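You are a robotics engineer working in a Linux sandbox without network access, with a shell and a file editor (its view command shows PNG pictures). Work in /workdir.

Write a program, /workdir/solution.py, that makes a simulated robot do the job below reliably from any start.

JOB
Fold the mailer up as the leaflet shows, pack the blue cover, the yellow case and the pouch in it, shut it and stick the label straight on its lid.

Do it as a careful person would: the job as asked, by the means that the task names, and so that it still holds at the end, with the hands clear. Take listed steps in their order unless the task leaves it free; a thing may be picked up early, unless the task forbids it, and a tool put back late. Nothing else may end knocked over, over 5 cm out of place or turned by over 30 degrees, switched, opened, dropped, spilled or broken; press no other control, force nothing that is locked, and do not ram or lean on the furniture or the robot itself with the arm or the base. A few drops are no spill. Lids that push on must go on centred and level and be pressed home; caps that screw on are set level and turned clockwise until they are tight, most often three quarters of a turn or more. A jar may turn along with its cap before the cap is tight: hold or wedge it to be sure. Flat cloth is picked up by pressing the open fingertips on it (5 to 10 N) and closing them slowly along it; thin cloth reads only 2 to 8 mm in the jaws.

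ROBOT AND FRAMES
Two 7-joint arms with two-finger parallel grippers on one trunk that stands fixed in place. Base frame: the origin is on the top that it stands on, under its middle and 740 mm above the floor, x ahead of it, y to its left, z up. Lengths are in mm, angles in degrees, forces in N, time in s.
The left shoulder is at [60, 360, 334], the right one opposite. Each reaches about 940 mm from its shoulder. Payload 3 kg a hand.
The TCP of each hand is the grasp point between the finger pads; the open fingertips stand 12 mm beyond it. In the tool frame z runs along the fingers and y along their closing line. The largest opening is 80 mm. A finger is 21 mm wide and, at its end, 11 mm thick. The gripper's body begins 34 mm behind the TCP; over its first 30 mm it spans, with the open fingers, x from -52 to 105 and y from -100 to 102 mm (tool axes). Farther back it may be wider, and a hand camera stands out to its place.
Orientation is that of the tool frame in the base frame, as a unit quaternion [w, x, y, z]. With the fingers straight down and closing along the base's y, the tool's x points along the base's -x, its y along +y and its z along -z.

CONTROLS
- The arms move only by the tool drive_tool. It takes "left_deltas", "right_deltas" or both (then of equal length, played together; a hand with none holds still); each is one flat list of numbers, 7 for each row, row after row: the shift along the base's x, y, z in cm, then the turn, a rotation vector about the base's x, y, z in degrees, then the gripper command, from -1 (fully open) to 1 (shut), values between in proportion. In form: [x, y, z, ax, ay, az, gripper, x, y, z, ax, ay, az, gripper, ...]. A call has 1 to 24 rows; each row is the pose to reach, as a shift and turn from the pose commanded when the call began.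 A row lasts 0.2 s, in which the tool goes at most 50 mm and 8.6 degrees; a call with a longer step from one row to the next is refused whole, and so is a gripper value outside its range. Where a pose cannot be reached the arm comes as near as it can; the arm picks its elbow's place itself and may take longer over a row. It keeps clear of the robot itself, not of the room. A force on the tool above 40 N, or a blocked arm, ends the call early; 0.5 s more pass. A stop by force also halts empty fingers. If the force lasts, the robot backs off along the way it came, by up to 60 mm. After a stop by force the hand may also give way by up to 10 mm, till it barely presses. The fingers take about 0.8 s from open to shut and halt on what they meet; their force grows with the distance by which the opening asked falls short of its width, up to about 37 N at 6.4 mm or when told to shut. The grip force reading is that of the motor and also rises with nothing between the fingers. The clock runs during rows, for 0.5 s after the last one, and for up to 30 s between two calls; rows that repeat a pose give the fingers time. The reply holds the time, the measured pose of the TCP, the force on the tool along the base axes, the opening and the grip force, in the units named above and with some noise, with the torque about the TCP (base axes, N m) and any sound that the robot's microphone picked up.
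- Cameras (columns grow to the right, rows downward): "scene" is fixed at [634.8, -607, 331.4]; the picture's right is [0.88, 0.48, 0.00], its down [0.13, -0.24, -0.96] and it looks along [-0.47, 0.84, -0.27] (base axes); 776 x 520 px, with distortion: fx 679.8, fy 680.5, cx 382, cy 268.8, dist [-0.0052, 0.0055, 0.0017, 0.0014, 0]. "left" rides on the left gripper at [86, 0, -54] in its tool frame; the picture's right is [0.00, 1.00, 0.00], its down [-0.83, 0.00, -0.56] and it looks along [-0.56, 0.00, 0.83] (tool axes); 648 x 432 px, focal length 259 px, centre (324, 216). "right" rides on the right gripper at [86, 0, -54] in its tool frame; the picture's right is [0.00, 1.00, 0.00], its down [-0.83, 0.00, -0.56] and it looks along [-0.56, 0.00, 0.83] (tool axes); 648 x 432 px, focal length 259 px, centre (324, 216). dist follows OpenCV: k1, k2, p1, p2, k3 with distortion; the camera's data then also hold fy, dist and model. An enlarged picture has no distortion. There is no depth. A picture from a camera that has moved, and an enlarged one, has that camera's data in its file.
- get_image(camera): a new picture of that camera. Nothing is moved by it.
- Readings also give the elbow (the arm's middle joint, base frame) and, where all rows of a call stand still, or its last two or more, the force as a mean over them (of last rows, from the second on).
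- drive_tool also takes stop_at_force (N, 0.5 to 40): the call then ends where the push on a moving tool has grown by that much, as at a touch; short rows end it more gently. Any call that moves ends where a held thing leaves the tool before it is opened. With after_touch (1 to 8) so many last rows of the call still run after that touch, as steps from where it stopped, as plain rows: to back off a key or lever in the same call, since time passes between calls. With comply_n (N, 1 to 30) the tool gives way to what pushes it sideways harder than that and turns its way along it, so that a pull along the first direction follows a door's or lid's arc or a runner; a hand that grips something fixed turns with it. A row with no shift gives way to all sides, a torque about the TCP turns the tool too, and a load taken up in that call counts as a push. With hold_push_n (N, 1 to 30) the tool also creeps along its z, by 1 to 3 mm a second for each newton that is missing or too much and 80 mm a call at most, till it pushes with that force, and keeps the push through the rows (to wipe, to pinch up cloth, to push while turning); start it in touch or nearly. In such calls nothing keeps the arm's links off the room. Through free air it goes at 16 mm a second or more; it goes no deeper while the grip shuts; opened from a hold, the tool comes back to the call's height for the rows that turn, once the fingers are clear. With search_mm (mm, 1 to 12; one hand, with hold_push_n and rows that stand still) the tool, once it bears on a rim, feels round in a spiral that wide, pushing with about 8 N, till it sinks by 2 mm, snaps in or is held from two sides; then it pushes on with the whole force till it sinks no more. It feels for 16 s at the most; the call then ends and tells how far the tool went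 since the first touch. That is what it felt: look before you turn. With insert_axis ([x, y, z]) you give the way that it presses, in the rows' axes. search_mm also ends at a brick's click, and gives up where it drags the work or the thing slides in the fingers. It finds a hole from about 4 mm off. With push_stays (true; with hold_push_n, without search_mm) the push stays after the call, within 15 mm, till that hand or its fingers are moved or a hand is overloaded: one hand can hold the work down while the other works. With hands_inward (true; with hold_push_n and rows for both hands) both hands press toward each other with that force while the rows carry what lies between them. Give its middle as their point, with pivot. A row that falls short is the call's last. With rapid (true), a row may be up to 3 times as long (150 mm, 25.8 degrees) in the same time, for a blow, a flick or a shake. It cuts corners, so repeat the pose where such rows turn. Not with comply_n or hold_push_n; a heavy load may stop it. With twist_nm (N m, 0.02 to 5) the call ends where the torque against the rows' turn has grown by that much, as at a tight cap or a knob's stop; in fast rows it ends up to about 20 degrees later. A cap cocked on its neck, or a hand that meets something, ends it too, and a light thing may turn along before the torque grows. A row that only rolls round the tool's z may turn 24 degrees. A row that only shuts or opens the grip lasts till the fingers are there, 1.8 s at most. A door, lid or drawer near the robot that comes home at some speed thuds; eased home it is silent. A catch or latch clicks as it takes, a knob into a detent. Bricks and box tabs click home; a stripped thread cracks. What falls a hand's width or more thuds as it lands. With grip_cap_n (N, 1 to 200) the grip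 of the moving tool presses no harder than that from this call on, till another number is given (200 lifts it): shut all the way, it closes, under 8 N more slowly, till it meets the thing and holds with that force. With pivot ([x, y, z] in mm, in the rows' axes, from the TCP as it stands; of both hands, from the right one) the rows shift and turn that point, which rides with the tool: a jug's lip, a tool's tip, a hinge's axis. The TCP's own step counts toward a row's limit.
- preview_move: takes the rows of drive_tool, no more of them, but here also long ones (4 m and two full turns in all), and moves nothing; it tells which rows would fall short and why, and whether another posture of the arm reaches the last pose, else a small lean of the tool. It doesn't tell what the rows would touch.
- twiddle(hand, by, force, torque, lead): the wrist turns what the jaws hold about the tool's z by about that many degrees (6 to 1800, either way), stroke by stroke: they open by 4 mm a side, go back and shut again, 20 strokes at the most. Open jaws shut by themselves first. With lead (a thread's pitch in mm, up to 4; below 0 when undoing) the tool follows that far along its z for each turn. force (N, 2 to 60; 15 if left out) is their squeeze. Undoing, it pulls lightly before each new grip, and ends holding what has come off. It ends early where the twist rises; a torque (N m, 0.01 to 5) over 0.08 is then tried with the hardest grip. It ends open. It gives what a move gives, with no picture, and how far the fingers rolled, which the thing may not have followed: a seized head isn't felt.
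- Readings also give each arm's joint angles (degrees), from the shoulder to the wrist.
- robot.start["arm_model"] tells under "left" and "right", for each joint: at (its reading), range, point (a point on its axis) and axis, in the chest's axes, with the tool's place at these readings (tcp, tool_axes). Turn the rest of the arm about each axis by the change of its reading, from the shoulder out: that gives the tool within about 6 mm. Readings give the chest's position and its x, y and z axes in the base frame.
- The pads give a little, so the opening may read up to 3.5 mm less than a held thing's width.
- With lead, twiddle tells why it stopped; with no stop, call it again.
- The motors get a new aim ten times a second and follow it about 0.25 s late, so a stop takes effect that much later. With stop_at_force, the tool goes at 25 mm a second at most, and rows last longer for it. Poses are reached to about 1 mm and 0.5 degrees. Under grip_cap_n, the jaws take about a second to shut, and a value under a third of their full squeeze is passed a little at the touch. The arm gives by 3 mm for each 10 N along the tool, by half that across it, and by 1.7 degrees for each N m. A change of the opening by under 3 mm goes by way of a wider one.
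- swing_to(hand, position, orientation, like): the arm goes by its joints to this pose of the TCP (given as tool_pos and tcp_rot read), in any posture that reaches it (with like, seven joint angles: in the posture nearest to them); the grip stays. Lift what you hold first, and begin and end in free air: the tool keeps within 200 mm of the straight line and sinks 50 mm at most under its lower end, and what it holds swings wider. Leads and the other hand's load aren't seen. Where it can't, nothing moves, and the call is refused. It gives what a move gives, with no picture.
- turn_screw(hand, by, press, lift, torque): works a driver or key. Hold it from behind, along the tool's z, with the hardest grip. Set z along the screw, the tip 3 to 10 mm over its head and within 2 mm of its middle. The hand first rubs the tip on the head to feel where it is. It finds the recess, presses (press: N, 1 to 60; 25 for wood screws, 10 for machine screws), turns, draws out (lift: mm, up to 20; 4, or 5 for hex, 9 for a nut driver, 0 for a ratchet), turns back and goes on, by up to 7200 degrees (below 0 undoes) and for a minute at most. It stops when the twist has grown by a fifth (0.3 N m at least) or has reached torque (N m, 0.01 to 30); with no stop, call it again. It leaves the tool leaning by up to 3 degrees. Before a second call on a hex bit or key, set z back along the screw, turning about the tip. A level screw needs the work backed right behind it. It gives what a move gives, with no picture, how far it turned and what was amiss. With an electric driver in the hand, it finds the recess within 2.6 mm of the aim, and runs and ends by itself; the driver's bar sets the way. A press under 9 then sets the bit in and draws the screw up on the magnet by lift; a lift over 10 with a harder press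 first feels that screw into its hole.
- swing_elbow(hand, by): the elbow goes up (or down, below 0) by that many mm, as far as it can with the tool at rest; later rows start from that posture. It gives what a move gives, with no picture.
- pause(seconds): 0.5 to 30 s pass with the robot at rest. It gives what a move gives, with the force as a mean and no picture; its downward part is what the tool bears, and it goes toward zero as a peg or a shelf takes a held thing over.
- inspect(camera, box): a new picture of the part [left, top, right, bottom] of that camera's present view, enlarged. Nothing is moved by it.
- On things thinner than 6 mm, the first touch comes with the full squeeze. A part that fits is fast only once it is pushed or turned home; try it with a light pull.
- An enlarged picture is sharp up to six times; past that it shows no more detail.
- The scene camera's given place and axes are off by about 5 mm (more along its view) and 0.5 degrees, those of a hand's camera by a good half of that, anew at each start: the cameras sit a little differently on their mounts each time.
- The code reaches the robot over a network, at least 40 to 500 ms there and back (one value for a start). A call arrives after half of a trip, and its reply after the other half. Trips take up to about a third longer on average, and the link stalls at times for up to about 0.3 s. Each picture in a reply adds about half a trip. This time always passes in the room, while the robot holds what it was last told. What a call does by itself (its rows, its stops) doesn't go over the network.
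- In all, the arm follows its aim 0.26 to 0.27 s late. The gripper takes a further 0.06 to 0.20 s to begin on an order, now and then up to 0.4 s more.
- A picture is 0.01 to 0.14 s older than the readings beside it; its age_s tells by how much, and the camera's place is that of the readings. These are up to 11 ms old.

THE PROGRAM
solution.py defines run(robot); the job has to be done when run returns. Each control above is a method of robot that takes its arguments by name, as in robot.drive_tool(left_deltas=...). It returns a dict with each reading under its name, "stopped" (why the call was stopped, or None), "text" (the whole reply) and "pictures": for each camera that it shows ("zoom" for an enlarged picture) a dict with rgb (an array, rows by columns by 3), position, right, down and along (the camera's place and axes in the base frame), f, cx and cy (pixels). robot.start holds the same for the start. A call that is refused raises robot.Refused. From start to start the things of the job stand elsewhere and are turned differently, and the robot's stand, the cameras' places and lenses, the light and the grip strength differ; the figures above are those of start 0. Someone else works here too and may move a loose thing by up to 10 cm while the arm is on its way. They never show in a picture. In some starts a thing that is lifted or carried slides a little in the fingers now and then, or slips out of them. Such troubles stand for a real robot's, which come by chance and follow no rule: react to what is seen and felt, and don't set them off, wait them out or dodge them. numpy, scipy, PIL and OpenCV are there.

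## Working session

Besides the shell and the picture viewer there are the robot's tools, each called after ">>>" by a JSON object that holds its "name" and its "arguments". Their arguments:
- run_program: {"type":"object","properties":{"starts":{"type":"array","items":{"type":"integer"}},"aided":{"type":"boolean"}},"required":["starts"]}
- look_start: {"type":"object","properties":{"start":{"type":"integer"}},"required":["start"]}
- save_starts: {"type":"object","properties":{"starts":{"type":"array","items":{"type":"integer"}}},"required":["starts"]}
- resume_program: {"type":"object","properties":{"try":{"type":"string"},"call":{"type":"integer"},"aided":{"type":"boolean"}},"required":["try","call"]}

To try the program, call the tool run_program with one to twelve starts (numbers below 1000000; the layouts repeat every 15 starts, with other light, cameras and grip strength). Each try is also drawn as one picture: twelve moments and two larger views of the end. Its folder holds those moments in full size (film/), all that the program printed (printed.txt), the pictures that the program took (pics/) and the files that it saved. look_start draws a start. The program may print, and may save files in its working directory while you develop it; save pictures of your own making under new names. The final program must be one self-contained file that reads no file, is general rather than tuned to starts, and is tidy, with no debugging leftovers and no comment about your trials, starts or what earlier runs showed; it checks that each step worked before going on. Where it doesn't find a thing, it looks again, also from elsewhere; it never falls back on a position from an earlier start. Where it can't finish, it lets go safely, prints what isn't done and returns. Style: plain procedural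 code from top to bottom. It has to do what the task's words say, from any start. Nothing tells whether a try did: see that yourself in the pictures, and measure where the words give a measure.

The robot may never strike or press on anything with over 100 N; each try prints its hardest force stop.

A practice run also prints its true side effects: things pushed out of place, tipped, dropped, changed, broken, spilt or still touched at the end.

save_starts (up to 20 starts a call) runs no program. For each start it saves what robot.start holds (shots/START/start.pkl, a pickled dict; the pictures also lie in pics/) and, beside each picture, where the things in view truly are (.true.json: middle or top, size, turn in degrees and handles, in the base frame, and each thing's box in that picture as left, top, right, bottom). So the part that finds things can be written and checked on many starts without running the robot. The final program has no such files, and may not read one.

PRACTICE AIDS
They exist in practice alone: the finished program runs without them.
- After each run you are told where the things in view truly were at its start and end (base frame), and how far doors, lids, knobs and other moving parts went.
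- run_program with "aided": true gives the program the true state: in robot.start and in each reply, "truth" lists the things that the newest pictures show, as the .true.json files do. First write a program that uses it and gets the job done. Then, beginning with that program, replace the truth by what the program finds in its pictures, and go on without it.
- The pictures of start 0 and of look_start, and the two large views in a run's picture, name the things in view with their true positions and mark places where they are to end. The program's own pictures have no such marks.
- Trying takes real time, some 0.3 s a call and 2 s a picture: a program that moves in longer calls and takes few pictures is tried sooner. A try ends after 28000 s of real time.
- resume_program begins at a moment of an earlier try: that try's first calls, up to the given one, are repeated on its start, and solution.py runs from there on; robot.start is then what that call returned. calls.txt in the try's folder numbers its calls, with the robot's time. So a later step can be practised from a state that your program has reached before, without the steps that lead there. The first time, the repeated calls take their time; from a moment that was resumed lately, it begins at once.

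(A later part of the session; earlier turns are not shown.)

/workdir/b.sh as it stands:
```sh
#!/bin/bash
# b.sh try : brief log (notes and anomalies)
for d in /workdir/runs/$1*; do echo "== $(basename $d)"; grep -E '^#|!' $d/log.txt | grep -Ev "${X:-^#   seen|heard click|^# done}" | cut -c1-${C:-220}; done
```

>>> {"name": "run_program", "arguments": {"starts": [1,2,3,4,5,6,8,9,10,11,13,14], "aided": true}}

```text
start 1: the program ran to its end; ended at 874 s after 417 calls; force stops 1, the hardest at 44 N; side effects: none; picture: runs/064_start1/film.png
truly, at the start (base frame, mm): mailer middle [221.0, 233.0, 2.0], turned 92.0 degrees; blue cover middle [115.0, -141.0, 14.0], turned 93.0 degrees; mailer inside top [217.0, 232.0, 3.0], turned 92.0 degrees; yellow case middle [191.0, -138.0, 14.0], turned 93.0 degrees; pouch middle [264.0, -134.0, 14.0], turned 93.0 degrees; label middle [236.0, 634.0, 75.0], turned 101.0 degrees; label feeder middle [198.0, 627.0, 38.0], turned 101.0 degrees; mailer right front ear middle [304.0, 367.0, 2.0], turned to -0.0 degrees (shut 90.0, open 0.0); mailer right inner wall middle [212.0, 442.0, 2.0], turned to 0.0 degrees (shut 90.0, open 0.0); mailer right wall top middle [213.0, 407.0, 2.0], turned to 0.0 degrees (shut 90.0, open 0.0); mailer right outer wall middle [215.0, 372.0, 2.0], turned to -0.0 degrees (shut 90.0, open 0.0); mailer front wall middle [311.0, 236.0, 2.0], turned to 0.0 degrees (shut 90.0, open 0.0); mailer left front ear middle [315.0, 105.0, 2.0], turned to -0.0 degrees (shut 90.0, open 0.0); mailer right back ear middle [126.0, 360.0, 2.0], turned to 0.0 degrees (shut 90.0, open 0.0)
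truly, at the end (base frame, mm): mailer middle [228.0, 116.0, 2.0], turned -5.0 degrees; label middle [253.0, 118.0, 64.0], turned -4.0 degrees; label feeder middle [198.0, 627.0, 38.0], turned 101.0 degrees
truly, parts that move: mailer right front ear turns from 90 (shut) to 0 (open) degrees: -0 at the start, -0 to 148.3 on the way, 89.9 at the end; mailer right inner wall turns from 90 (shut) to 0 (open) degrees: 0 at the start, -51.8 to 109.7 on the way, 93.5 at the end; mailer right wall top turns from 90 (shut) to 0 (open) degrees: 0 at the start, 0 to 87.6 on the way, 85.8 at the end; mailer right outer wall turns from 90 (shut) to 0 (open) degrees: -0 at the start, -0.1 to 89.9 on the way, 89.6 at the end; mailer front wall turns from 90 (shut) to 0 (open) degrees: 0 at the start, -0.5 to 90.7 on the way, 83.7 at the end; mailer left front ear turns from 90 (shut) to 0 (open) degrees: -0 at the start, -0 to 147.4 on the way, 89.5 at the end; mailer right back ear turns from 90 (shut) to 0 (open) degrees: 0 at the start, -9.7 to 134.9 on the way, 89.5 at the end; mailer back wall turns from 90 (shut) to 0 (open) degrees: -0 at the start, -0 to 139.5 on the way, 91.2 at the end
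Could not roll the right wall in: stopped in row 24 (left hand): the force on the tool passed its limit at 44 N (the readings are from after the stop); the commanded pose is now the measured one.
ALL DONE

start 2: the program ran to its end; ended at 801 s after 420 calls; force stops 2, the hardest at 40 N; side effects: none; picture: runs/064_start2/film.png
truly, at the start (base frame, mm): mailer middle [275.0, 225.0, 2.0], turned 102.0 degrees; blue cover middle [180.0, -182.0, 14.0], turned 89.0 degrees; mailer inside top [271.0, 224.0, 3.0], turned 102.0 degrees; yellow case middle [257.0, -183.0, 14.0], turned 89.0 degrees; pouch middle [330.0, -184.0, 14.0], turned 89.0 degrees; label middle [286.0, 633.0, 75.0], turned 123.0 degrees; mailer right front ear middle [334.0, 372.0, 2.0], turned to -0.0 degrees (shut 90.0, open 0.0); mailer front wall middle [363.0, 244.0, 2.0], turned to 0.0 degrees (shut 90.0, open 0.0); mailer right outer wall middle [245.0, 362.0, 2.0], turned to -0.0 degrees (shut 90.0, open 0.0); mailer right wall top middle [238.0, 396.0, 2.0], turned to 0.0 degrees (shut 90.0, open 0.0); label feeder middle [254.0, 612.0, 38.0], turned 123.0 degrees; mailer right inner wall middle [230.0, 429.0, 2.0], turned to 0.0 degrees (shut 90.0, open 0.0)
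truly, at the end (base frame, mm): mailer middle [278.0, 116.0, 2.0], turned -6.0 degrees; label middle [302.0, 121.0, 64.0], turned -5.0 degrees; label feeder middle [254.0, 612.0, 38.0], turned 123.0 degrees
truly, parts that move: mailer right front ear turns from 90 (shut) to 0 (open) degrees: -0 at the start, -0 to 147.3 on the way, 89.8 at the end; mailer front wall turns from 90 (shut) to 0 (open) degrees: 0 at the start, -0.2 to 91.4 on the way, 83.6 at the end; mailer right outer wall turns from 90 (shut) to 0 (open) degrees: -0 at the start, -0 to 89.9 on the way, 89.6 at the end; mailer right wall top turns from 90 (shut) to 0 (open) degrees: 0 at the start, 0 to 88.5 on the way, 83.6 at the end; mailer right inner wall turns from 90 (shut) to 0 (open) degrees: 0 at the start, 0 to 109.5 on the way, 95.7 at the end; mailer right back ear turns from 90 (shut) to 0 (open) degrees: 0 at the start, -11.5 to 131.3 on the way, 89.5 at the end; mailer back wall turns from 90 (shut) to 0 (open) degrees: -0 at the start, -0 to 140.4 on the way, 87.1 at the end; mailer left front ear turns from 90 (shut) to 0 (open) degrees: -0 at the start, -0 to 150.9 on the way, 89.5 at the end
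Could not roll the left wall in: stopped (right hand): the force on the tool passed its limit at 40 N (the readings are from after the stop); the commanded pose is now the measured one.
Could not roll the right wall in: stopped in row 6 (left hand): the force on the tool passed its limit at 40 N (the readings are from after the stop); the commanded pose is now the measured one.
ALL DONE

start 3: the program ran to its end; ended at 473 s after 200 calls; force stops 2, the hardest at 45 N; side effects: none; picture: runs/064_start3/film.png
truly, at the start (base frame, mm): mailer middle [197.0, 250.0, 2.0], turned 84.0 degrees; blue cover middle [135.0, -125.0, 14.0], turned 89.0 degrees; mailer inside top [193.0, 250.0, 3.0], turned 84.0 degrees; yellow case middle [212.0, -126.0, 14.0], turned 89.0 degrees; pouch middle [285.0, -126.0, 14.0], turned 89.0 degrees; label middle [187.0, 628.0, 75.0], turned 117.0 degrees; mailer right front ear middle [299.0, 372.0, 2.0], turned to -0.0 degrees (shut 90.0, open 0.0); mailer right wall top middle [214.0, 424.0, 2.0], turned to 0.0 degrees (shut 90.0, open 0.0); mailer right outer wall middle [211.0, 389.0, 2.0], turned to -0.0 degrees (shut 90.0, open 0.0); mailer right inner wall middle [218.0, 458.0, 2.0], turned to 0.0 degrees (shut 90.0, open 0.0); mailer front wall middle [287.0, 241.0, 2.0], turned to 0.0 degrees (shut 90.0, open 0.0); mailer right back ear middle [121.0, 389.0, 2.0], turned to 0.0 degrees (shut 90.0, open 0.0); label feeder middle [153.0, 611.0, 38.0], turned 117.0 degrees; mailer back wall middle [107.0, 259.0, 2.0], turned to -0.0 degrees (shut 90.0, open 0.0); mailer left front ear middle [273.0, 111.0, 2.0], turned to -0.0 degrees (shut 90.0, open 0.0)
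truly, at the end (base frame, mm): mailer middle [300.0, 242.0, 2.0], turned 98.0 degrees; blue cover middle [135.0, -125.0, 14.0], turned 89.0 degrees; mailer inside top [296.0, 241.0, 3.0], turned 98.0 degrees; yellow case middle [212.0, -126.0, 14.0], turned 89.0 degrees; pouch middle [285.0, -126.0, 14.0], turned 89.0 degrees; label middle [187.0, 628.0, 75.0], turned 117.0 degrees; mailer right front ear middle [357.0, 383.0, 26.0], turned to -0.2 degrees (shut 90.0, open 0.0); mailer right inner wall middle [269.0, 449.0, 4.0], turned to 1.1 degrees (shut 90.0, open 0.0); mailer right wall top middle [274.0, 415.0, 2.0], turned to 3.1 degrees (shut 90.0, open 0.0); mailer right outer wall middle [279.0, 380.0, 2.0], turned to 0.2 degrees (shut 90.0, open 0.0); mailer right lid wing middle [179.0, 346.0, 113.0], turned to 1.1 degrees (shut 90.0, open 0.0); label feeder middle [153.0, 611.0, 38.0], turned 117.0 degrees; mailer right back ear middle [214.0, 362.0, 31.0], turned to -0.1 degrees (shut 90.0, open 0.0); mailer front wall middle [377.0, 253.0, 26.0], turned to 52.8 degrees (shut 90.0, open 0.0); mailer lid middle [197.0, 227.0, 112.0], turned to -13.2 degrees (shut 90.0, open 0.0)
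truly, parts that move: mailer right front ear turns from 90 (shut) to 0 (open) degrees: -0 at the start, -0.3 to -0 on the way, -0.2 at the end; mailer right wall top turns from 90 (shut) to 0 (open) degrees: 0 at the start, 0 to 9.6 on the way, 3.1 at the end; mailer right outer wall turns from 90 (shut) to 0 (open) degrees: -0 at the start, -0.2 to 2.3 on the way, 0.2 at the end; mailer right inner wall turns from 90 (shut) to 0 (open) degrees: 0 at the start, 0 to 1.3 on the way, 1.1 at the end; mailer front wall turns from 90 (shut) to 0 (open) degrees: 0 at the start, 0 to 92.3 on the way, 52.8 at the end; mailer right back ear turns from 90 (shut) to 0 (open) degrees: 0 at the start, -9.6 to 0 on the way, -0.1 at the end; mailer back wall turns from 90 (shut) to 0 (open) degrees: -0 at the start, -0.1 to 139.5 on the way, 74.2 at the end; mailer left front ear turns from 90 (shut) to 0 (open) degrees: -0 at the start, -0 to 148.5 on the way, 85.9 at the end
Could not roll the left wall in: the tabs did not click home.
Could not roll the left wall in: stopped in row 7 (left hand): the force on the tool passed its limit at 45 N (the readings are from after the stop); the commanded pose is now the measured one.
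The right hand could not back off: stopped in row 7 (left hand): the force on the tool passed its limit at 45 N (the readings are from after the stop); the commanded pose is now the measured one.
Could not roll the left wall in: stopped (right hand): the held thing left the tool; the commanded pose is now the measured one.
Could not roll the left wall in: the tabs did not click home.
FAILED fold_wall-1

start 4: the program ran to its end; ended at 421 s after 175 calls; force stops 3, the hardest at 46 N; side effects: none; picture: runs/064_start4/film.png
truly, at the start (base frame, mm): mailer middle [219.0, 200.0, 2.0], turned 59.0 degrees; blue cover middle [314.0, -185.0, 14.0], turned -93.0 degrees; mailer inside top [216.0, 202.0, 3.0], turned 59.0 degrees; yellow case middle [237.0, -181.0, 14.0], turned -93.0 degrees; pouch middle [164.0, -178.0, 14.0], turned -93.0 degrees; label middle [248.0, 559.0, 75.0], turned 105.0 degrees; mailer front wall middle [297.0, 153.0, 2.0], turned to 0.0 degrees (shut 90.0, open 0.0); mailer right inner wall middle [328.0, 379.0, 2.0], turned to 0.0 degrees (shut 90.0, open 0.0); mailer right wall top middle [310.0, 349.0, 2.0], turned to 0.0 degrees (shut 90.0, open 0.0); mailer left front ear middle [228.0, 41.0, 2.0], turned to -0.0 degrees (shut 90.0, open 0.0); mailer right front ear middle [364.0, 266.0, 2.0], turned to -0.0 degrees (shut 90.0, open 0.0); mailer right outer wall middle [292.0, 319.0, 2.0], turned to -0.0 degrees (shut 90.0, open 0.0); label feeder middle [211.0, 549.0, 38.0], turned 105.0 degrees; order tray middle [242.0, -182.0, 6.0], turned -93.0 degrees; mailer right back ear middle [211.0, 358.0, 2.0], turned to 0.0 degrees (shut 90.0, open 0.0); mailer left outer wall middle [147.0, 80.0, 2.0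], turned to -0.0 degrees (shut 90.0, open 0.0)
truly, at the end (base frame, mm): mailer middle [392.0, 241.0, 2.0], turned 123.0 degrees; blue cover middle [314.0, -185.0, 14.0], turned -93.0 degrees; mailer inside top [389.0, 239.0, 3.0], turned 123.0 degrees; yellow case middle [237.0, -181.0, 14.0], turned -93.0 degrees; pouch middle [164.0, -178.0, 14.0], turned -93.0 degrees; label middle [248.0, 559.0, 75.0], turned 105.0 degrees; mailer right front ear middle [386.0, 393.0, 26.0], turned to 0.0 degrees (shut 90.0, open 0.0); label feeder middle [211.0, 549.0, 38.0], turned 105.0 degrees; mailer right inner wall middle [279.0, 417.0, 2.0], turned to -0.0 degrees (shut 90.0, open 0.0); mailer right outer wall middle [316.0, 359.0, 2.0], turned to 0.0 degrees (shut 90.0, open 0.0); mailer front wall middle [457.0, 283.0, 27.0], turned to 53.5 degrees (shut 90.0, open 0.0); mailer right lid wing middle [234.0, 283.0, 110.0], turned to -0.5 degrees (shut 90.0, open 0.0); mailer right back ear middle [263.0, 315.0, 30.0], turned to -0.6 degrees (shut 90.0, open 0.0); mailer lid middle [299.0, 182.0, 110.0], turned to -15.4 degrees (shut 90.0, open 0.0); mailer back wall middle [334.0, 204.0, 32.0], turned to 72.1 degrees (shut 90.0, open 0.0); mailer left front ear middle [497.0, 182.0, 41.0], turned to 86.3 degrees (shut 90.0, open 0.0)
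truly, parts that move: mailer front wall turns from 90 (shut) to 0 (open) degrees: 0 at the start, -0.7 to 92.4 on the way, 53.5 at the end; mailer right inner wall turns from 90 (shut) to 0 (open) degrees: 0 at the start, 0 to 0 on the way, -0 at the end; mailer right wall top turns from 90 (shut) to 0 (open) degrees: 0 at the start, 0 to 0.7 on the way, 0.6 at the end; mailer left front ear turns from 90 (shut) to 0 (open) degrees: -0 at the start, -0 to 146.3 on the way, 86.3 at the end; mailer right front ear turns from 90 (shut) to 0 (open) degrees: -0 at the start, -0 to 0.1 on the way, 0 at the end; mailer right outer wall turns from 90 (shut) to 0 (open) degrees: -0 at the start, -0 to 1.5 on the way, 0 at the end; mailer right back ear turns from 90 (shut) to 0 (open) degrees: 0 at the start, -10 to 0.1 on the way, -0.6 at the end; mailer left outer wall turns from 90 (shut) to 0 (open) degrees: -0 at the start, -1.8 to 90.5 on the way, 49.9 at the end
Could not roll the left wall in: stopped in row 11 (right hand): the force on the tool passed its limit at 43 N (the readings are from after the stop); the commanded pose is now the measured one.
The right hand could not back off: the right hand cannot reach its place.
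Could not roll the left wall in: row 1 steps farther than a row can; nothing moved.
The right hand could not back off: the right hand cannot reach its place.
Could not roll the left wall in: stopped in row 10 (right hand): the force on the tool passed its limit at 46 N (the readings are from after the stop); the commanded pose is now the measured one.
The right hand could not back off: the right hand cannot reach its place.
Could not roll the left wall in: stopped in row 10 (right hand): the force on the tool passed its limit at 44 N (the readings are from after the stop); the commanded pose is now the measured one.
The right hand could not back off: the right hand cannot reach its place.
FAILED fold_wall-1

start 5: the program ran to its end; ended at 890 s after 418 calls; force stops 1, the hardest at 40 N; side effects: none; picture: runs/064_start5/film.png
truly, at the start (base frame, mm): mailer middle [220.0, 238.0, 2.0], turned 102.0 degrees; blue cover middle [107.0, -162.0, 14.0], turned 90.0 degrees; mailer inside top [217.0, 237.0, 3.0], turned 102.0 degrees; yellow case middle [184.0, -163.0, 14.0], turned 90.0 degrees; pouch middle [257.0, -163.0, 14.0], turned 90.0 degrees; label middle [231.0, 586.0, 75.0], turned 60.0 degrees; mailer right front ear middle [280.0, 385.0, 2.0], turned to -0.0 degrees (shut 90.0, open 0.0); label feeder middle [198.0, 605.0, 38.0], turned 60.0 degrees; mailer right inner wall middle [176.0, 442.0, 2.0], turned to 0.0 degrees (shut 90.0, open 0.0); mailer right wall top middle [183.0, 409.0, 2.0], turned to 0.0 degrees (shut 90.0, open 0.0); mailer right outer wall middle [191.0, 375.0, 2.0], turned to -0.0 degrees (shut 90.0, open 0.0); mailer front wall middle [309.0, 257.0, 2.0], turned to 0.0 degrees (shut 90.0,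 open 0.0); mailer right back ear middle [105.0, 347.0, 2.0], turned to 0.0 degrees (shut 90.0, open 0.0); mailer left front ear middle [336.0, 129.0, 2.0], turned to -0.0 degrees (shut 90.0, open 0.0); mailer back wall middle [132.0, 219.0, 2.0], turned to -0.0 degrees (shut 90.0, open 0.0)
truly, at the end (base frame, mm): mailer middle [228.0, 114.0, 2.0], turned -6.0 degrees; label middle [251.0, 118.0, 64.0], turned -6.0 degrees; label feeder middle [198.0, 605.0, 38.0], turned 60.0 degrees
truly, parts that move: mailer right front ear turns from 90 (shut) to 0 (open) degrees: -0 at the start, -0 to 147.7 on the way, 89.9 at the end; mailer right inner wall turns from 90 (shut) to 0 (open) degrees: 0 at the start, 0 to 110.2 on the way, 96.1 at the end; mailer right wall top turns from 90 (shut) to 0 (open) degrees: 0 at the start, 0 to 89.6 on the way, 83.2 at the end; mailer right outer wall turns from 90 (shut) to 0 (open) degrees: -0 at the start, -0.2 to 90.4 on the way, 89.6 at the end; mailer front wall turns from 90 (shut) to 0 (open) degrees: 0 at the start, 0 to 90.3 on the way, 83.5 at the end; mailer right back ear turns from 90 (shut) to 0 (open) degrees: 0 at the start, -11.1 to 134.3 on the way, 89.5 at the end; mailer left front ear turns from 90 (shut) to 0 (open) degrees: -0 at the start, -0.1 to 148.6 on the way, 89.7 at the end; mailer back wall turns from 90 (shut) to 0 (open) degrees: -0 at the start, -0.2 to 140.2 on the way, 90 at the end
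Could not roll the left wall in: stopped (right hand): the force on the tool passed its limit at 40 N (the readings are from after the stop); the commanded pose is now the measured one.
ALL DONE

start 6: the program ran to its end; ended at 829 s after 416 calls; force stops 2, the hardest at 40 N; side effects: none; picture: runs/064_start6/film.png
truly, at the start (base frame, mm): mailer middle [218.0, 275.0, 2.0], turned 71.0 degrees; blue cover middle [127.0, -148.0, 14.0], turned 87.0 degrees; mailer inside top [214.0, 277.0, 3.0], turned 71.0 degrees; yellow case middle [204.0, -151.0, 14.0], turned 87.0 degrees; pouch middle [277.0, -155.0, 14.0], turned 87.0 degrees; label middle [240.0, 579.0, 75.0], turned 66.0 degrees; mailer right inner wall middle [286.0, 473.0, 2.0], turned to 0.0 degrees (shut 90.0, open 0.0); mailer right front ear middle [345.0, 370.0, 2.0], turned to -0.0 degrees (shut 90.0, open 0.0); mailer right wall top middle [275.0, 441.0, 2.0], turned to 0.0 degrees (shut 90.0, open 0.0); mailer right outer wall middle [264.0, 408.0, 2.0], turned to -0.0 degrees (shut 90.0, open 0.0); label feeder middle [205.0, 595.0, 38.0], turned 66.0 degrees; mailer front wall middle [304.0, 246.0, 2.0], turned to 0.0 degrees (shut 90.0, open 0.0); mailer right back ear middle [177.0, 428.0, 2.0], turned to 0.0 degrees (shut 90.0, open 0.0); mailer left front ear middle [260.0, 122.0, 2.0], turned to -0.0 degrees (shut 90.0, open 0.0)
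truly, at the end (base frame, mm): mailer middle [226.0, 115.0, 2.0], turned -7.0 degrees; label middle [251.0, 122.0, 64.0], turned -7.0 degrees; label feeder middle [205.0, 595.0, 38.0], turned 66.0 degrees
truly, parts that move: mailer right inner wall turns from 90 (shut) to 0 (open) degrees: 0 at the start, 0 to 110.6 on the way, 91.9 at the end; mailer right front ear turns from 90 (shut) to 0 (open) degrees: -0 at the start, -0 to 146.6 on the way, 89.9 at the end; mailer right wall top turns from 90 (shut) to 0 (open) degrees: 0 at the start, 0 to 88.9 on the way, 87.4 at the end; mailer right outer wall turns from 90 (shut) to 0 (open) degrees: -0 at the start, -0.2 to 90.5 on the way, 89.6 at the end; mailer front wall turns from 90 (shut) to 0 (open) degrees: 0 at the start, -0.2 to 90.4 on the way, 83.9 at the end; mailer right back ear turns from 90 (shut) to 0 (open) degrees: 0 at the start, -16.3 to 144.1 on the way, 89.5 at the end; mailer left front ear turns from 90 (shut) to 0 (open) degrees: -0 at the start, -0 to 148.7 on the way, 89.5 at the end; mailer right lid wing turns from 90 (shut) to 0 (open) degrees: 0 at the start, -6 to 158.7 on the way, 90.4 at the end
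Could not roll the left wall in: stopped (right hand): the force on the tool passed its limit at 40 N (the readings are from after the stop); the commanded pose is now the measured one.
Could not roll the left wall in: stopped (right hand): the force on the tool passed its limit at 40 N (the readings are from after the stop); the commanded pose is now the measured one.
ALL DONE

start 8: the program ran to its end; ended at 838 s after 424 calls; force stops 0; side effects: none; picture: runs/064_start8/film.png
truly, at the start (base frame, mm): mailer middle [242.0, 245.0, 2.0], turned 103.0 degrees; blue cover middle [115.0, -142.0, 14.0], turned 95.0 degrees; mailer inside top [238.0, 244.0, 3.0], turned 103.0 degrees; yellow case middle [192.0, -134.0, 14.0], turned 95.0 degrees; pouch middle [264.0, -128.0, 14.0], turned 95.0 degrees; label middle [148.0, 624.0, 75.0], turned 63.0 degrees; mailer left front ear middle [358.0, 136.0, 2.0], turned to -0.0 degrees (shut 90.0, open 0.0); mailer right front ear middle [300.0, 392.0, 2.0], turned to -0.0 degrees (shut 90.0, open 0.0); mailer front wall middle [330.0, 264.0, 2.0], turned to -0.0 degrees (shut 90.0, open 0.0); mailer right outer wall middle [211.0, 381.0, 2.0], turned to -0.0 degrees (shut 90.0, open 0.0); mailer right wall top middle [204.0, 415.0, 2.0], turned to 0.0 degrees (shut 90.0, open 0.0); mailer right inner wall middle [196.0, 449.0, 2.0], turned to 0.0 degrees (shut 90.0, open 0.0); mailer left inner wall middle [288.0, 41.0, 2.0], turned to 0.0 degrees (shut 90.0, open 0.0); mailer left wall top middle [281.0, 74.0, 2.0], turned to 0.0 degrees (shut 90.0, open 0.0); mailer left outer wall middle [273.0, 108.0, 2.0], turned to -0.0 degrees (shut 90.0, open 0.0); mailer right back ear middle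 [126.0, 353.0, 2.0], turned to 0.0 degrees (shut 90.0, open 0.0)
truly, at the end (base frame, mm): mailer middle [227.0, 108.0, 2.0], turned -4.0 degrees; label middle [248.0, 113.0, 64.0], turned -4.0 degrees; label feeder middle [115.0, 641.0, 38.0], turned 63.0 degrees
truly, parts that move: mailer left front ear turns from 90 (shut) to 0 (open) degrees: -0 at the start, -0 to 147.3 on the way, 89.6 at the end; mailer right front ear turns from 90 (shut) to 0 (open) degrees: -0 at the start, -0 to 153.5 on the way, 89.9 at the end; mailer front wall turns from 90 (shut) to 0 (open) degrees: -0 at the start, -0.2 to 89.7 on the way, 83.5 at the end; mailer right outer wall turns from 90 (shut) to 0 (open) degrees: -0 at the start, -0.1 to 90.5 on the way, 89.6 at the end; mailer right wall top turns from 90 (shut) to 0 (open) degrees: 0 at the start, 0 to 88.4 on the way, 83.7 at the end; mailer right inner wall turns from 90 (shut) to 0 (open) degrees: 0 at the start, 0 to 109.3 on the way, 95.6 at the end; mailer left inner wall turns from 90 (shut) to 0 (open) degrees: 0 at the start, 0 to 121 on the way, 98.3 at the end; mailer left wall top turns from 90 (shut) to 0 (open) degrees: 0 at the start, 0 to 82.2 on the way, 81 at the end
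Could not fold the right ears in: an ear has sprung back.
ALL DONE

start 9: the program ran to its end; ended at 788 s after 425 calls; force stops 3, the hardest at 42 N; side effects: none; picture: runs/064_start9/film.png
truly, at the start (base frame, mm): mailer middle [244.0, 242.0, 2.0], turned 92.0 degrees; blue cover middle [112.0, -153.0, 14.0], turned 89.0 degrees; mailer inside top [240.0, 242.0, 3.0], turned 92.0 degrees; yellow case middle [189.0, -154.0, 14.0], turned 89.0 degrees; pouch middle [262.0, -155.0, 14.0], turned 89.0 degrees; label middle [241.0, 575.0, 75.0], turned 90.0 degrees; mailer right front ear middle [327.0, 377.0, 2.0], turned to -0.0 degrees (shut 90.0, open 0.0); label feeder middle [203.0, 575.0, 38.0], turned 90.0 degrees; mailer left front ear middle [338.0, 115.0, 2.0], turned to -0.0 degrees (shut 90.0, open 0.0); mailer right inner wall middle [235.0, 451.0, 2.0], turned to 0.0 degrees (shut 90.0, open 0.0); mailer right wall top middle [236.0, 417.0, 2.0], turned to 0.0 degrees (shut 90.0, open 0.0); mailer right outer wall middle [238.0, 382.0, 2.0], turned to -0.0 degrees (shut 90.0, open 0.0); mailer front wall middle [334.0, 246.0, 2.0], turned to -0.0 degrees (shut 90.0, open 0.0); mailer left wall top middle [251.0, 68.0, 2.0], turned to 0.0 degrees (shut 90.0, open 0.0); mailer left outer wall middle [249.0, 103.0, 2.0], turned to -0.0 degrees (shut 90.0, open 0.0); mailer left inner wall middle [252.0, 34.0, 2.0], turned to 0.0 degrees (shut 90.0, open 0.0)
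truly, at the end (base frame, mm): mailer middle [228.0, 134.0, 2.0], turned -4.0 degrees; label middle [250.0, 141.0, 64.0], turned -4.0 degrees; label feeder middle [203.0, 575.0, 38.0], turned 90.0 degrees
truly, parts that move: mailer right front ear turns from 90 (shut) to 0 (open) degrees: -0 at the start, -0 to 150.6 on the way, 89.9 at the end; mailer left front ear turns from 90 (shut) to 0 (open) degrees: -0 at the start, -0 to 148.6 on the way, 89.5 at the end; mailer right inner wall turns from 90 (shut) to 0 (open) degrees: 0 at the start, -50.7 to 108.6 on the way, 94.6 at the end; mailer right wall top turns from 90 (shut) to 0 (open) degrees: 0 at the start, 0 to 86.2 on the way, 84.7 at the end; mailer right outer wall turns from 90 (shut) to 0 (open) degrees: -0 at the start, -0 to 89.9 on the way, 89.6 at the end; mailer front wall turns from 90 (shut) to 0 (open) degrees: -0 at the start, -0.3 to 90.2 on the way, 83.6 at the end; mailer left wall top turns from 90 (shut) to 0 (open) degrees: 0 at the start, -1.2 to 82.3 on the way, 81 at the end; mailer left outer wall turns from 90 (shut) to 0 (open) degrees: -0 at the start, -1.2 to 90.5 on the way, 89.6 at the end
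Could not roll the left wall in: stopped (right hand): the force on the tool passed its limit at 40 N (the readings are from after the stop); the commanded pose is now the measured one.
Could not roll the right wall in: stopped in row 24 (left hand): the force on the tool passed its limit at 42 N (the readings are from after the stop); the commanded pose is now the measured one.
Could not press the label down: stopped in row 6 (left hand): the force on the tool passed its limit at 40 N (the readings are from after the stop); the commanded pose is now the measured one.
ALL DONE

start 10: the program ran to its end; ended at 874 s after 438 calls; force stops 0; side effects: none; picture: runs/064_start10/film.png
truly, at the start (base frame, mm): mailer middle [229.0, 233.0, 2.0], turned 96.0 degrees; blue cover middle [265.0, -143.0, 14.0], turned -88.0 degrees; mailer inside top [225.0, 233.0, 3.0], turned 96.0 degrees; yellow case middle [188.0, -146.0, 14.0], turned -88.0 degrees; pouch middle [115.0, -149.0, 14.0], turned -88.0 degrees; label middle [162.0, 624.0, 75.0], turned 98.0 degrees; mailer right front ear middle [305.0, 373.0, 2.0], turned to -0.0 degrees (shut 90.0, open 0.0); mailer right inner wall middle [208.0, 441.0, 2.0], turned to 0.0 degrees (shut 90.0, open 0.0); mailer right wall top middle [211.0, 407.0, 2.0], turned to 0.0 degrees (shut 90.0, open 0.0); mailer right outer wall middle [215.0, 372.0, 2.0], turned to -0.0 degrees (shut 90.0, open 0.0); mailer left front ear middle [332.0, 112.0, 2.0], turned to -0.0 degrees (shut 90.0, open 0.0); mailer front wall middle [319.0, 242.0, 2.0], turned to 0.0 degrees (shut 90.0, open 0.0); label feeder middle [125.0, 619.0, 38.0], turned 98.0 degrees; mailer right back ear middle [127.0, 354.0,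 2.0], turned to 0.0 degrees (shut 90.0, open 0.0); mailer left wall top middle [247.0, 59.0, 2.0], turned to 0.0 degrees (shut 90.0, open 0.0); mailer left inner wall middle [251.0, 25.0, 2.0], turned to 0.0 degrees (shut 90.0, open 0.0)
truly, at the end (base frame, mm): mailer middle [229.0, 113.0, 2.0], turned -3.0 degrees; label middle [252.0, 118.0, 64.0], turned -3.0 degrees; label feeder middle [125.0, 619.0, 38.0], turned 98.0 degrees
truly, parts that move: mailer right front ear turns from 90 (shut) to 0 (open) degrees: -0 at the start, -0 to 147.6 on the way, 89.9 at the end; mailer right inner wall turns from 90 (shut) to 0 (open) degrees: 0 at the start, 0 to 109.3 on the way, 95 at the end; mailer right wall top turns from 90 (shut) to 0 (open) degrees: 0 at the start, 0 to 89.7 on the way, 84.3 at the end; mailer right outer wall turns from 90 (shut) to 0 (open) degrees: -0 at the start, -0.1 to 90.4 on the way, 89.6 at the end; mailer left front ear turns from 90 (shut) to 0 (open) degrees: -0 at the start, -0 to 149.6 on the way, 89.5 at the end; mailer front wall turns from 90 (shut) to 0 (open) degrees: 0 at the start, -0.2 to 90.3 on the way, 83.5 at the end; mailer right back ear turns from 90 (shut) to 0 (open) degrees: 0 at the start, -11 to 135.3 on the way, 89.5 at the end; mailer left wall top turns from 90 (shut) to 0 (open) degrees: 0 at the start, -1.6 to 79.6 on the way, 77.3 at the end
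Could not pack the pouch: the pouch is not between the fingers.
ALL DONE

start 11: the program ran to its end; ended at 751 s after 404 calls; force stops 0; side effects: none; picture: runs/064_start11/film.png
truly, at the start (base frame, mm): mailer middle [254.0, 264.0, 2.0], turned 91.0 degrees; blue cover middle [135.0, -120.0, 14.0], turned 88.0 degrees; mailer inside top [250.0, 263.0, 3.0], turned 91.0 degrees; yellow case middle [212.0, -122.0, 14.0], turned 88.0 degrees; pouch middle [285.0, -124.0, 14.0], turned 88.0 degrees; label middle [233.0, 601.0, 75.0], turned 101.0 degrees; mailer right front ear middle [341.0, 397.0, 2.0], turned to -0.0 degrees (shut 90.0, open 0.0); mailer right inner wall middle [250.0, 473.0, 2.0], turned to 0.0 degrees (shut 90.0, open 0.0); mailer right wall top middle [251.0, 438.0, 2.0], turned to 0.0 degrees (shut 90.0, open 0.0); mailer right outer wall middle [251.0, 403.0, 2.0], turned to -0.0 degrees (shut 90.0, open 0.0); mailer front wall middle [345.0, 265.0, 2.0], turned to -0.0 degrees (shut 90.0, open 0.0); label feeder middle [196.0, 594.0, 38.0], turned 101.0 degrees; mailer left front ear middle [346.0, 134.0, 2.0], turned to -0.0 degrees (shut 90.0, open 0.0); mailer right back ear middle [162.0, 393.0, 2.0], turned to 0.0 degrees (shut 90.0, open 0.0)
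truly, at the end (base frame, mm): mailer middle [227.0, 114.0, 2.0], turned -5.0 degrees; label middle [247.0, 119.0, 64.0], turned -5.0 degrees; label feeder middle [196.0, 594.0, 38.0], turned 101.0 degrees
truly, parts that move: mailer right front ear turns from 90 (shut) to 0 (open) degrees: -0 at the start, -0 to 147.5 on the way, 89.9 at the end; mailer right inner wall turns from 90 (shut) to 0 (open) degrees: 0 at the start, -0.8 to 109.9 on the way, 94 at the end; mailer right wall top turns from 90 (shut) to 0 (open) degrees: 0 at the start, -1 to 89.3 on the way, 85.3 at the end; mailer right outer wall turns from 90 (shut) to 0 (open) degrees: -0 at the start, -0.2 to 90.5 on the way, 89.6 at the end; mailer front wall turns from 90 (shut) to 0 (open) degrees: -0 at the start, -0.9 to 90.4 on the way, 83.7 at the end; mailer left front ear turns from 90 (shut) to 0 (open) degrees: -0 at the start, -0.1 to 148.5 on the way, 89.5 at the end; mailer right back ear turns from 90 (shut) to 0 (open) degrees: 0 at the start, -12 to 142.1 on the way, 89.5 at the end; mailer back wall turns from 90 (shut) to 0 (open) degrees: -0 at the start, -0 to 140.7 on the way, 91.2 at the end
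ALL DONE

start 13: the program ran to its end; ended at 845 s after 404 calls; force stops 0; side effects: none; picture: runs/064_start13/film.png
truly, at the start (base frame, mm): mailer middle [256.0, 202.0, 2.0], turned 99.0 degrees; blue cover middle [108.0, -155.0, 14.0], turned 82.0 degrees; mailer inside top [252.0, 202.0, 3.0], turned 99.0 degrees; yellow case middle [184.0, -166.0, 14.0], turned 82.0 degrees; pouch middle [256.0, -176.0, 14.0], turned 82.0 degrees; label middle [243.0, 623.0, 75.0], turned 67.0 degrees; mailer right front ear middle [323.0, 346.0, 2.0], turned to -0.0 degrees (shut 90.0, open 0.0); mailer right inner wall middle [222.0, 409.0, 2.0], turned to 0.0 degrees (shut 90.0, open 0.0); mailer right wall top middle [228.0, 375.0, 2.0], turned to 0.0 degrees (shut 90.0, open 0.0); mailer right outer wall middle [234.0, 341.0, 2.0], turned to -0.0 degrees (shut 90.0, open 0.0); label feeder middle [208.0, 637.0, 38.0], turned 67.0 degrees; mailer front wall middle [345.0, 217.0, 2.0], turned to -0.0 degrees (shut 90.0, open 0.0); mailer left front ear middle [366.0, 87.0, 2.0], turned to -0.0 degrees (shut 90.0, open 0.0); mailer right back ear middle [147.0, 317.0, 2.0], turned to 0.0 degrees (shut 90.0, open 0.0); mailer left inner wall middle [290.0, -4.0, 2.0], turned to 0.0 degrees (shut 90.0, open 0.0); mailer left wall top middle [285.0, 30.0, 2.0], turned to 0.0 degrees (shut 90.0, open 0.0)
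truly, at the end (base frame, mm): mailer middle [225.0, 120.0, 2.0], turned -4.0 degrees; label middle [246.0, 128.0, 64.0], turned -4.0 degrees; label feeder middle [208.0, 637.0, 38.0], turned 67.0 degrees
truly, parts that move: mailer right front ear turns from 90 (shut) to 0 (open) degrees: -0 at the start, -0 to 149 on the way, 89.9 at the end; mailer right inner wall turns from 90 (shut) to 0 (open) degrees: 0 at the start, 0 to 110.2 on the way, 96.8 at the end; mailer right wall top turns from 90 (shut) to 0 (open) degrees: 0 at the start, 0 to 88.9 on the way, 82.5 at the end; mailer right outer wall turns from 90 (shut) to 0 (open) degrees: -0 at the start, -0.2 to 90.4 on the way, 89.6 at the end; mailer front wall turns from 90 (shut) to 0 (open) degrees: -0 at the start, -0.4 to 91.1 on the way, 83.5 at the end; mailer left front ear turns from 90 (shut) to 0 (open) degrees: -0 at the start, -0 to 149.3 on the way, 89.9 at the end; mailer right back ear turns from 90 (shut) to 0 (open) degrees: 0 at the start, -13.1 to 133.3 on the way, 89.5 at the end; mailer left inner wall turns from 90 (shut) to 0 (open) degrees: 0 at the start, -0.7 to 123.5 on the way, 97.9 at the end
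ALL DONE

start 14: the program ran to its end; ended at 826 s after 363 calls; force stops 1, the hardest at 43 N; side effects: order tray was pushed out of place; picture: runs/064_start14/film.png
truly, at the start (base frame, mm): mailer middle [244.0, 265.0, 2.0], turned 83.0 degrees; blue cover middle [178.0, -57.0, 14.0], turned -1.0 degrees; mailer inside top [240.0, 265.0, 3.0], turned 83.0 degrees; yellow case middle [176.0, -134.0, 14.0], turned -1.0 degrees; pouch middle [175.0, -207.0, 14.0], turned -1.0 degrees; label middle [182.0, 613.0, 75.0], turned 68.0 degrees; mailer right wall top middle [265.0, 438.0, 2.0], turned to 0.0 degrees (shut 90.0, open 0.0); mailer right inner wall middle [269.0, 472.0, 2.0], turned to 0.0 degrees (shut 90.0, open 0.0); mailer right front ear middle [348.0, 384.0, 2.0], turned to -0.0 degrees (shut 90.0, open 0.0); mailer right outer wall middle [261.0, 404.0, 2.0], turned to -0.0 degrees (shut 90.0, open 0.0); mailer right back ear middle [171.0, 406.0, 2.0], turned to 0.0 degrees (shut 90.0, open 0.0); mailer front wall middle [334.0, 254.0, 2.0], turned to -0.0 degrees (shut 90.0, open 0.0); label feeder middle [147.0, 627.0, 38.0], turned 68.0 degrees; mailer left front ear middle [317.0, 124.0, 2.0], turned to -0.0 degrees (shut 90.0, open 0.0); mailer back wall middle [154.0, 276.0, 2.0], turned to -0.0 degrees (shut 90.0, open 0.0); mailer right lid wing middle [80.0, 406.0, 2.0], turned to 0.0 degrees (shut 90.0, open 0.0)
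truly, at the end (base frame, mm): mailer middle [304.0, 198.0, 2.0], turned -3.0 degrees; blue cover middle [304.0, 190.0, 11.0], turned -2.0 degrees; yellow case middle [304.0, 188.0, 27.0], turned -2.0 degrees; pouch middle [304.0, 194.0, 43.0], turned -3.0 degrees; mailer tuck flap middle [309.0, 315.0, 197.0], turned to 0.3 degrees (shut 90.0, open 0.0); mailer lid middle [308.0, 284.0, 118.0], turned to -15.5 degrees (shut 90.0, open 0.0); mailer right lid wing middle [403.0, 258.0, 127.0], turned to 90.9 degrees (shut 90.0, open 0.0)
truly, parts that move: mailer right wall top turns from 90 (shut) to 0 (open) degrees: 0 at the start, 0 to 89.1 on the way, 86 at the end; mailer right inner wall turns from 90 (shut) to 0 (open) degrees: 0 at the start, 0 to 109.5 on the way, 93.3 at the end; mailer right front ear turns from 90 (shut) to 0 (open) degrees: -0 at the start, -0 to 149.3 on the way, 89.5 at the end; mailer right outer wall turns from 90 (shut) to 0 (open) degrees: -0 at the start, -0.1 to 90.6 on the way, 89.5 at the end; mailer right back ear turns from 90 (shut) to 0 (open) degrees: 0 at the start, -12.3 to 140.4 on the way, 89.5 at the end; mailer front wall turns from 90 (shut) to 0 (open) degrees: -0 at the start, -0.4 to 91.3 on the way, 83.7 at the end; mailer left front ear turns from 90 (shut) to 0 (open) degrees: -0 at the start, -0 to 149.1 on the way, 89.5 at the end; mailer back wall turns from 90 (shut) to 0 (open) degrees: -0 at the start, -0 to 140.8 on the way, 84.3 at the end
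Could not pack the pouch: the left hand cannot reach its place.
The left hand could not back off: the left hand cannot reach its place.
Could not pack the pouch: stopped in row 2 (left hand): the force on the tool passed its limit at 43 N (the readings are from after the stop); the commanded pose is now the measured one.
Could not pack the pouch: the pouch caught on the box.
Could not fold the tuck flap: the right hand cannot reach its place.
The right hand could not back off: the right hand cannot reach its place.
Could not fold the tuck flap: the left hand cannot reach its place.
Could not fold the tuck flap: the right hand cannot reach its place.
The right hand could not back off: the right hand cannot reach its place.
Could not fold the tuck flap: the left hand cannot reach its place.
The right hand could not back off: the right hand cannot reach its place.
FAILED crease_tuck
```

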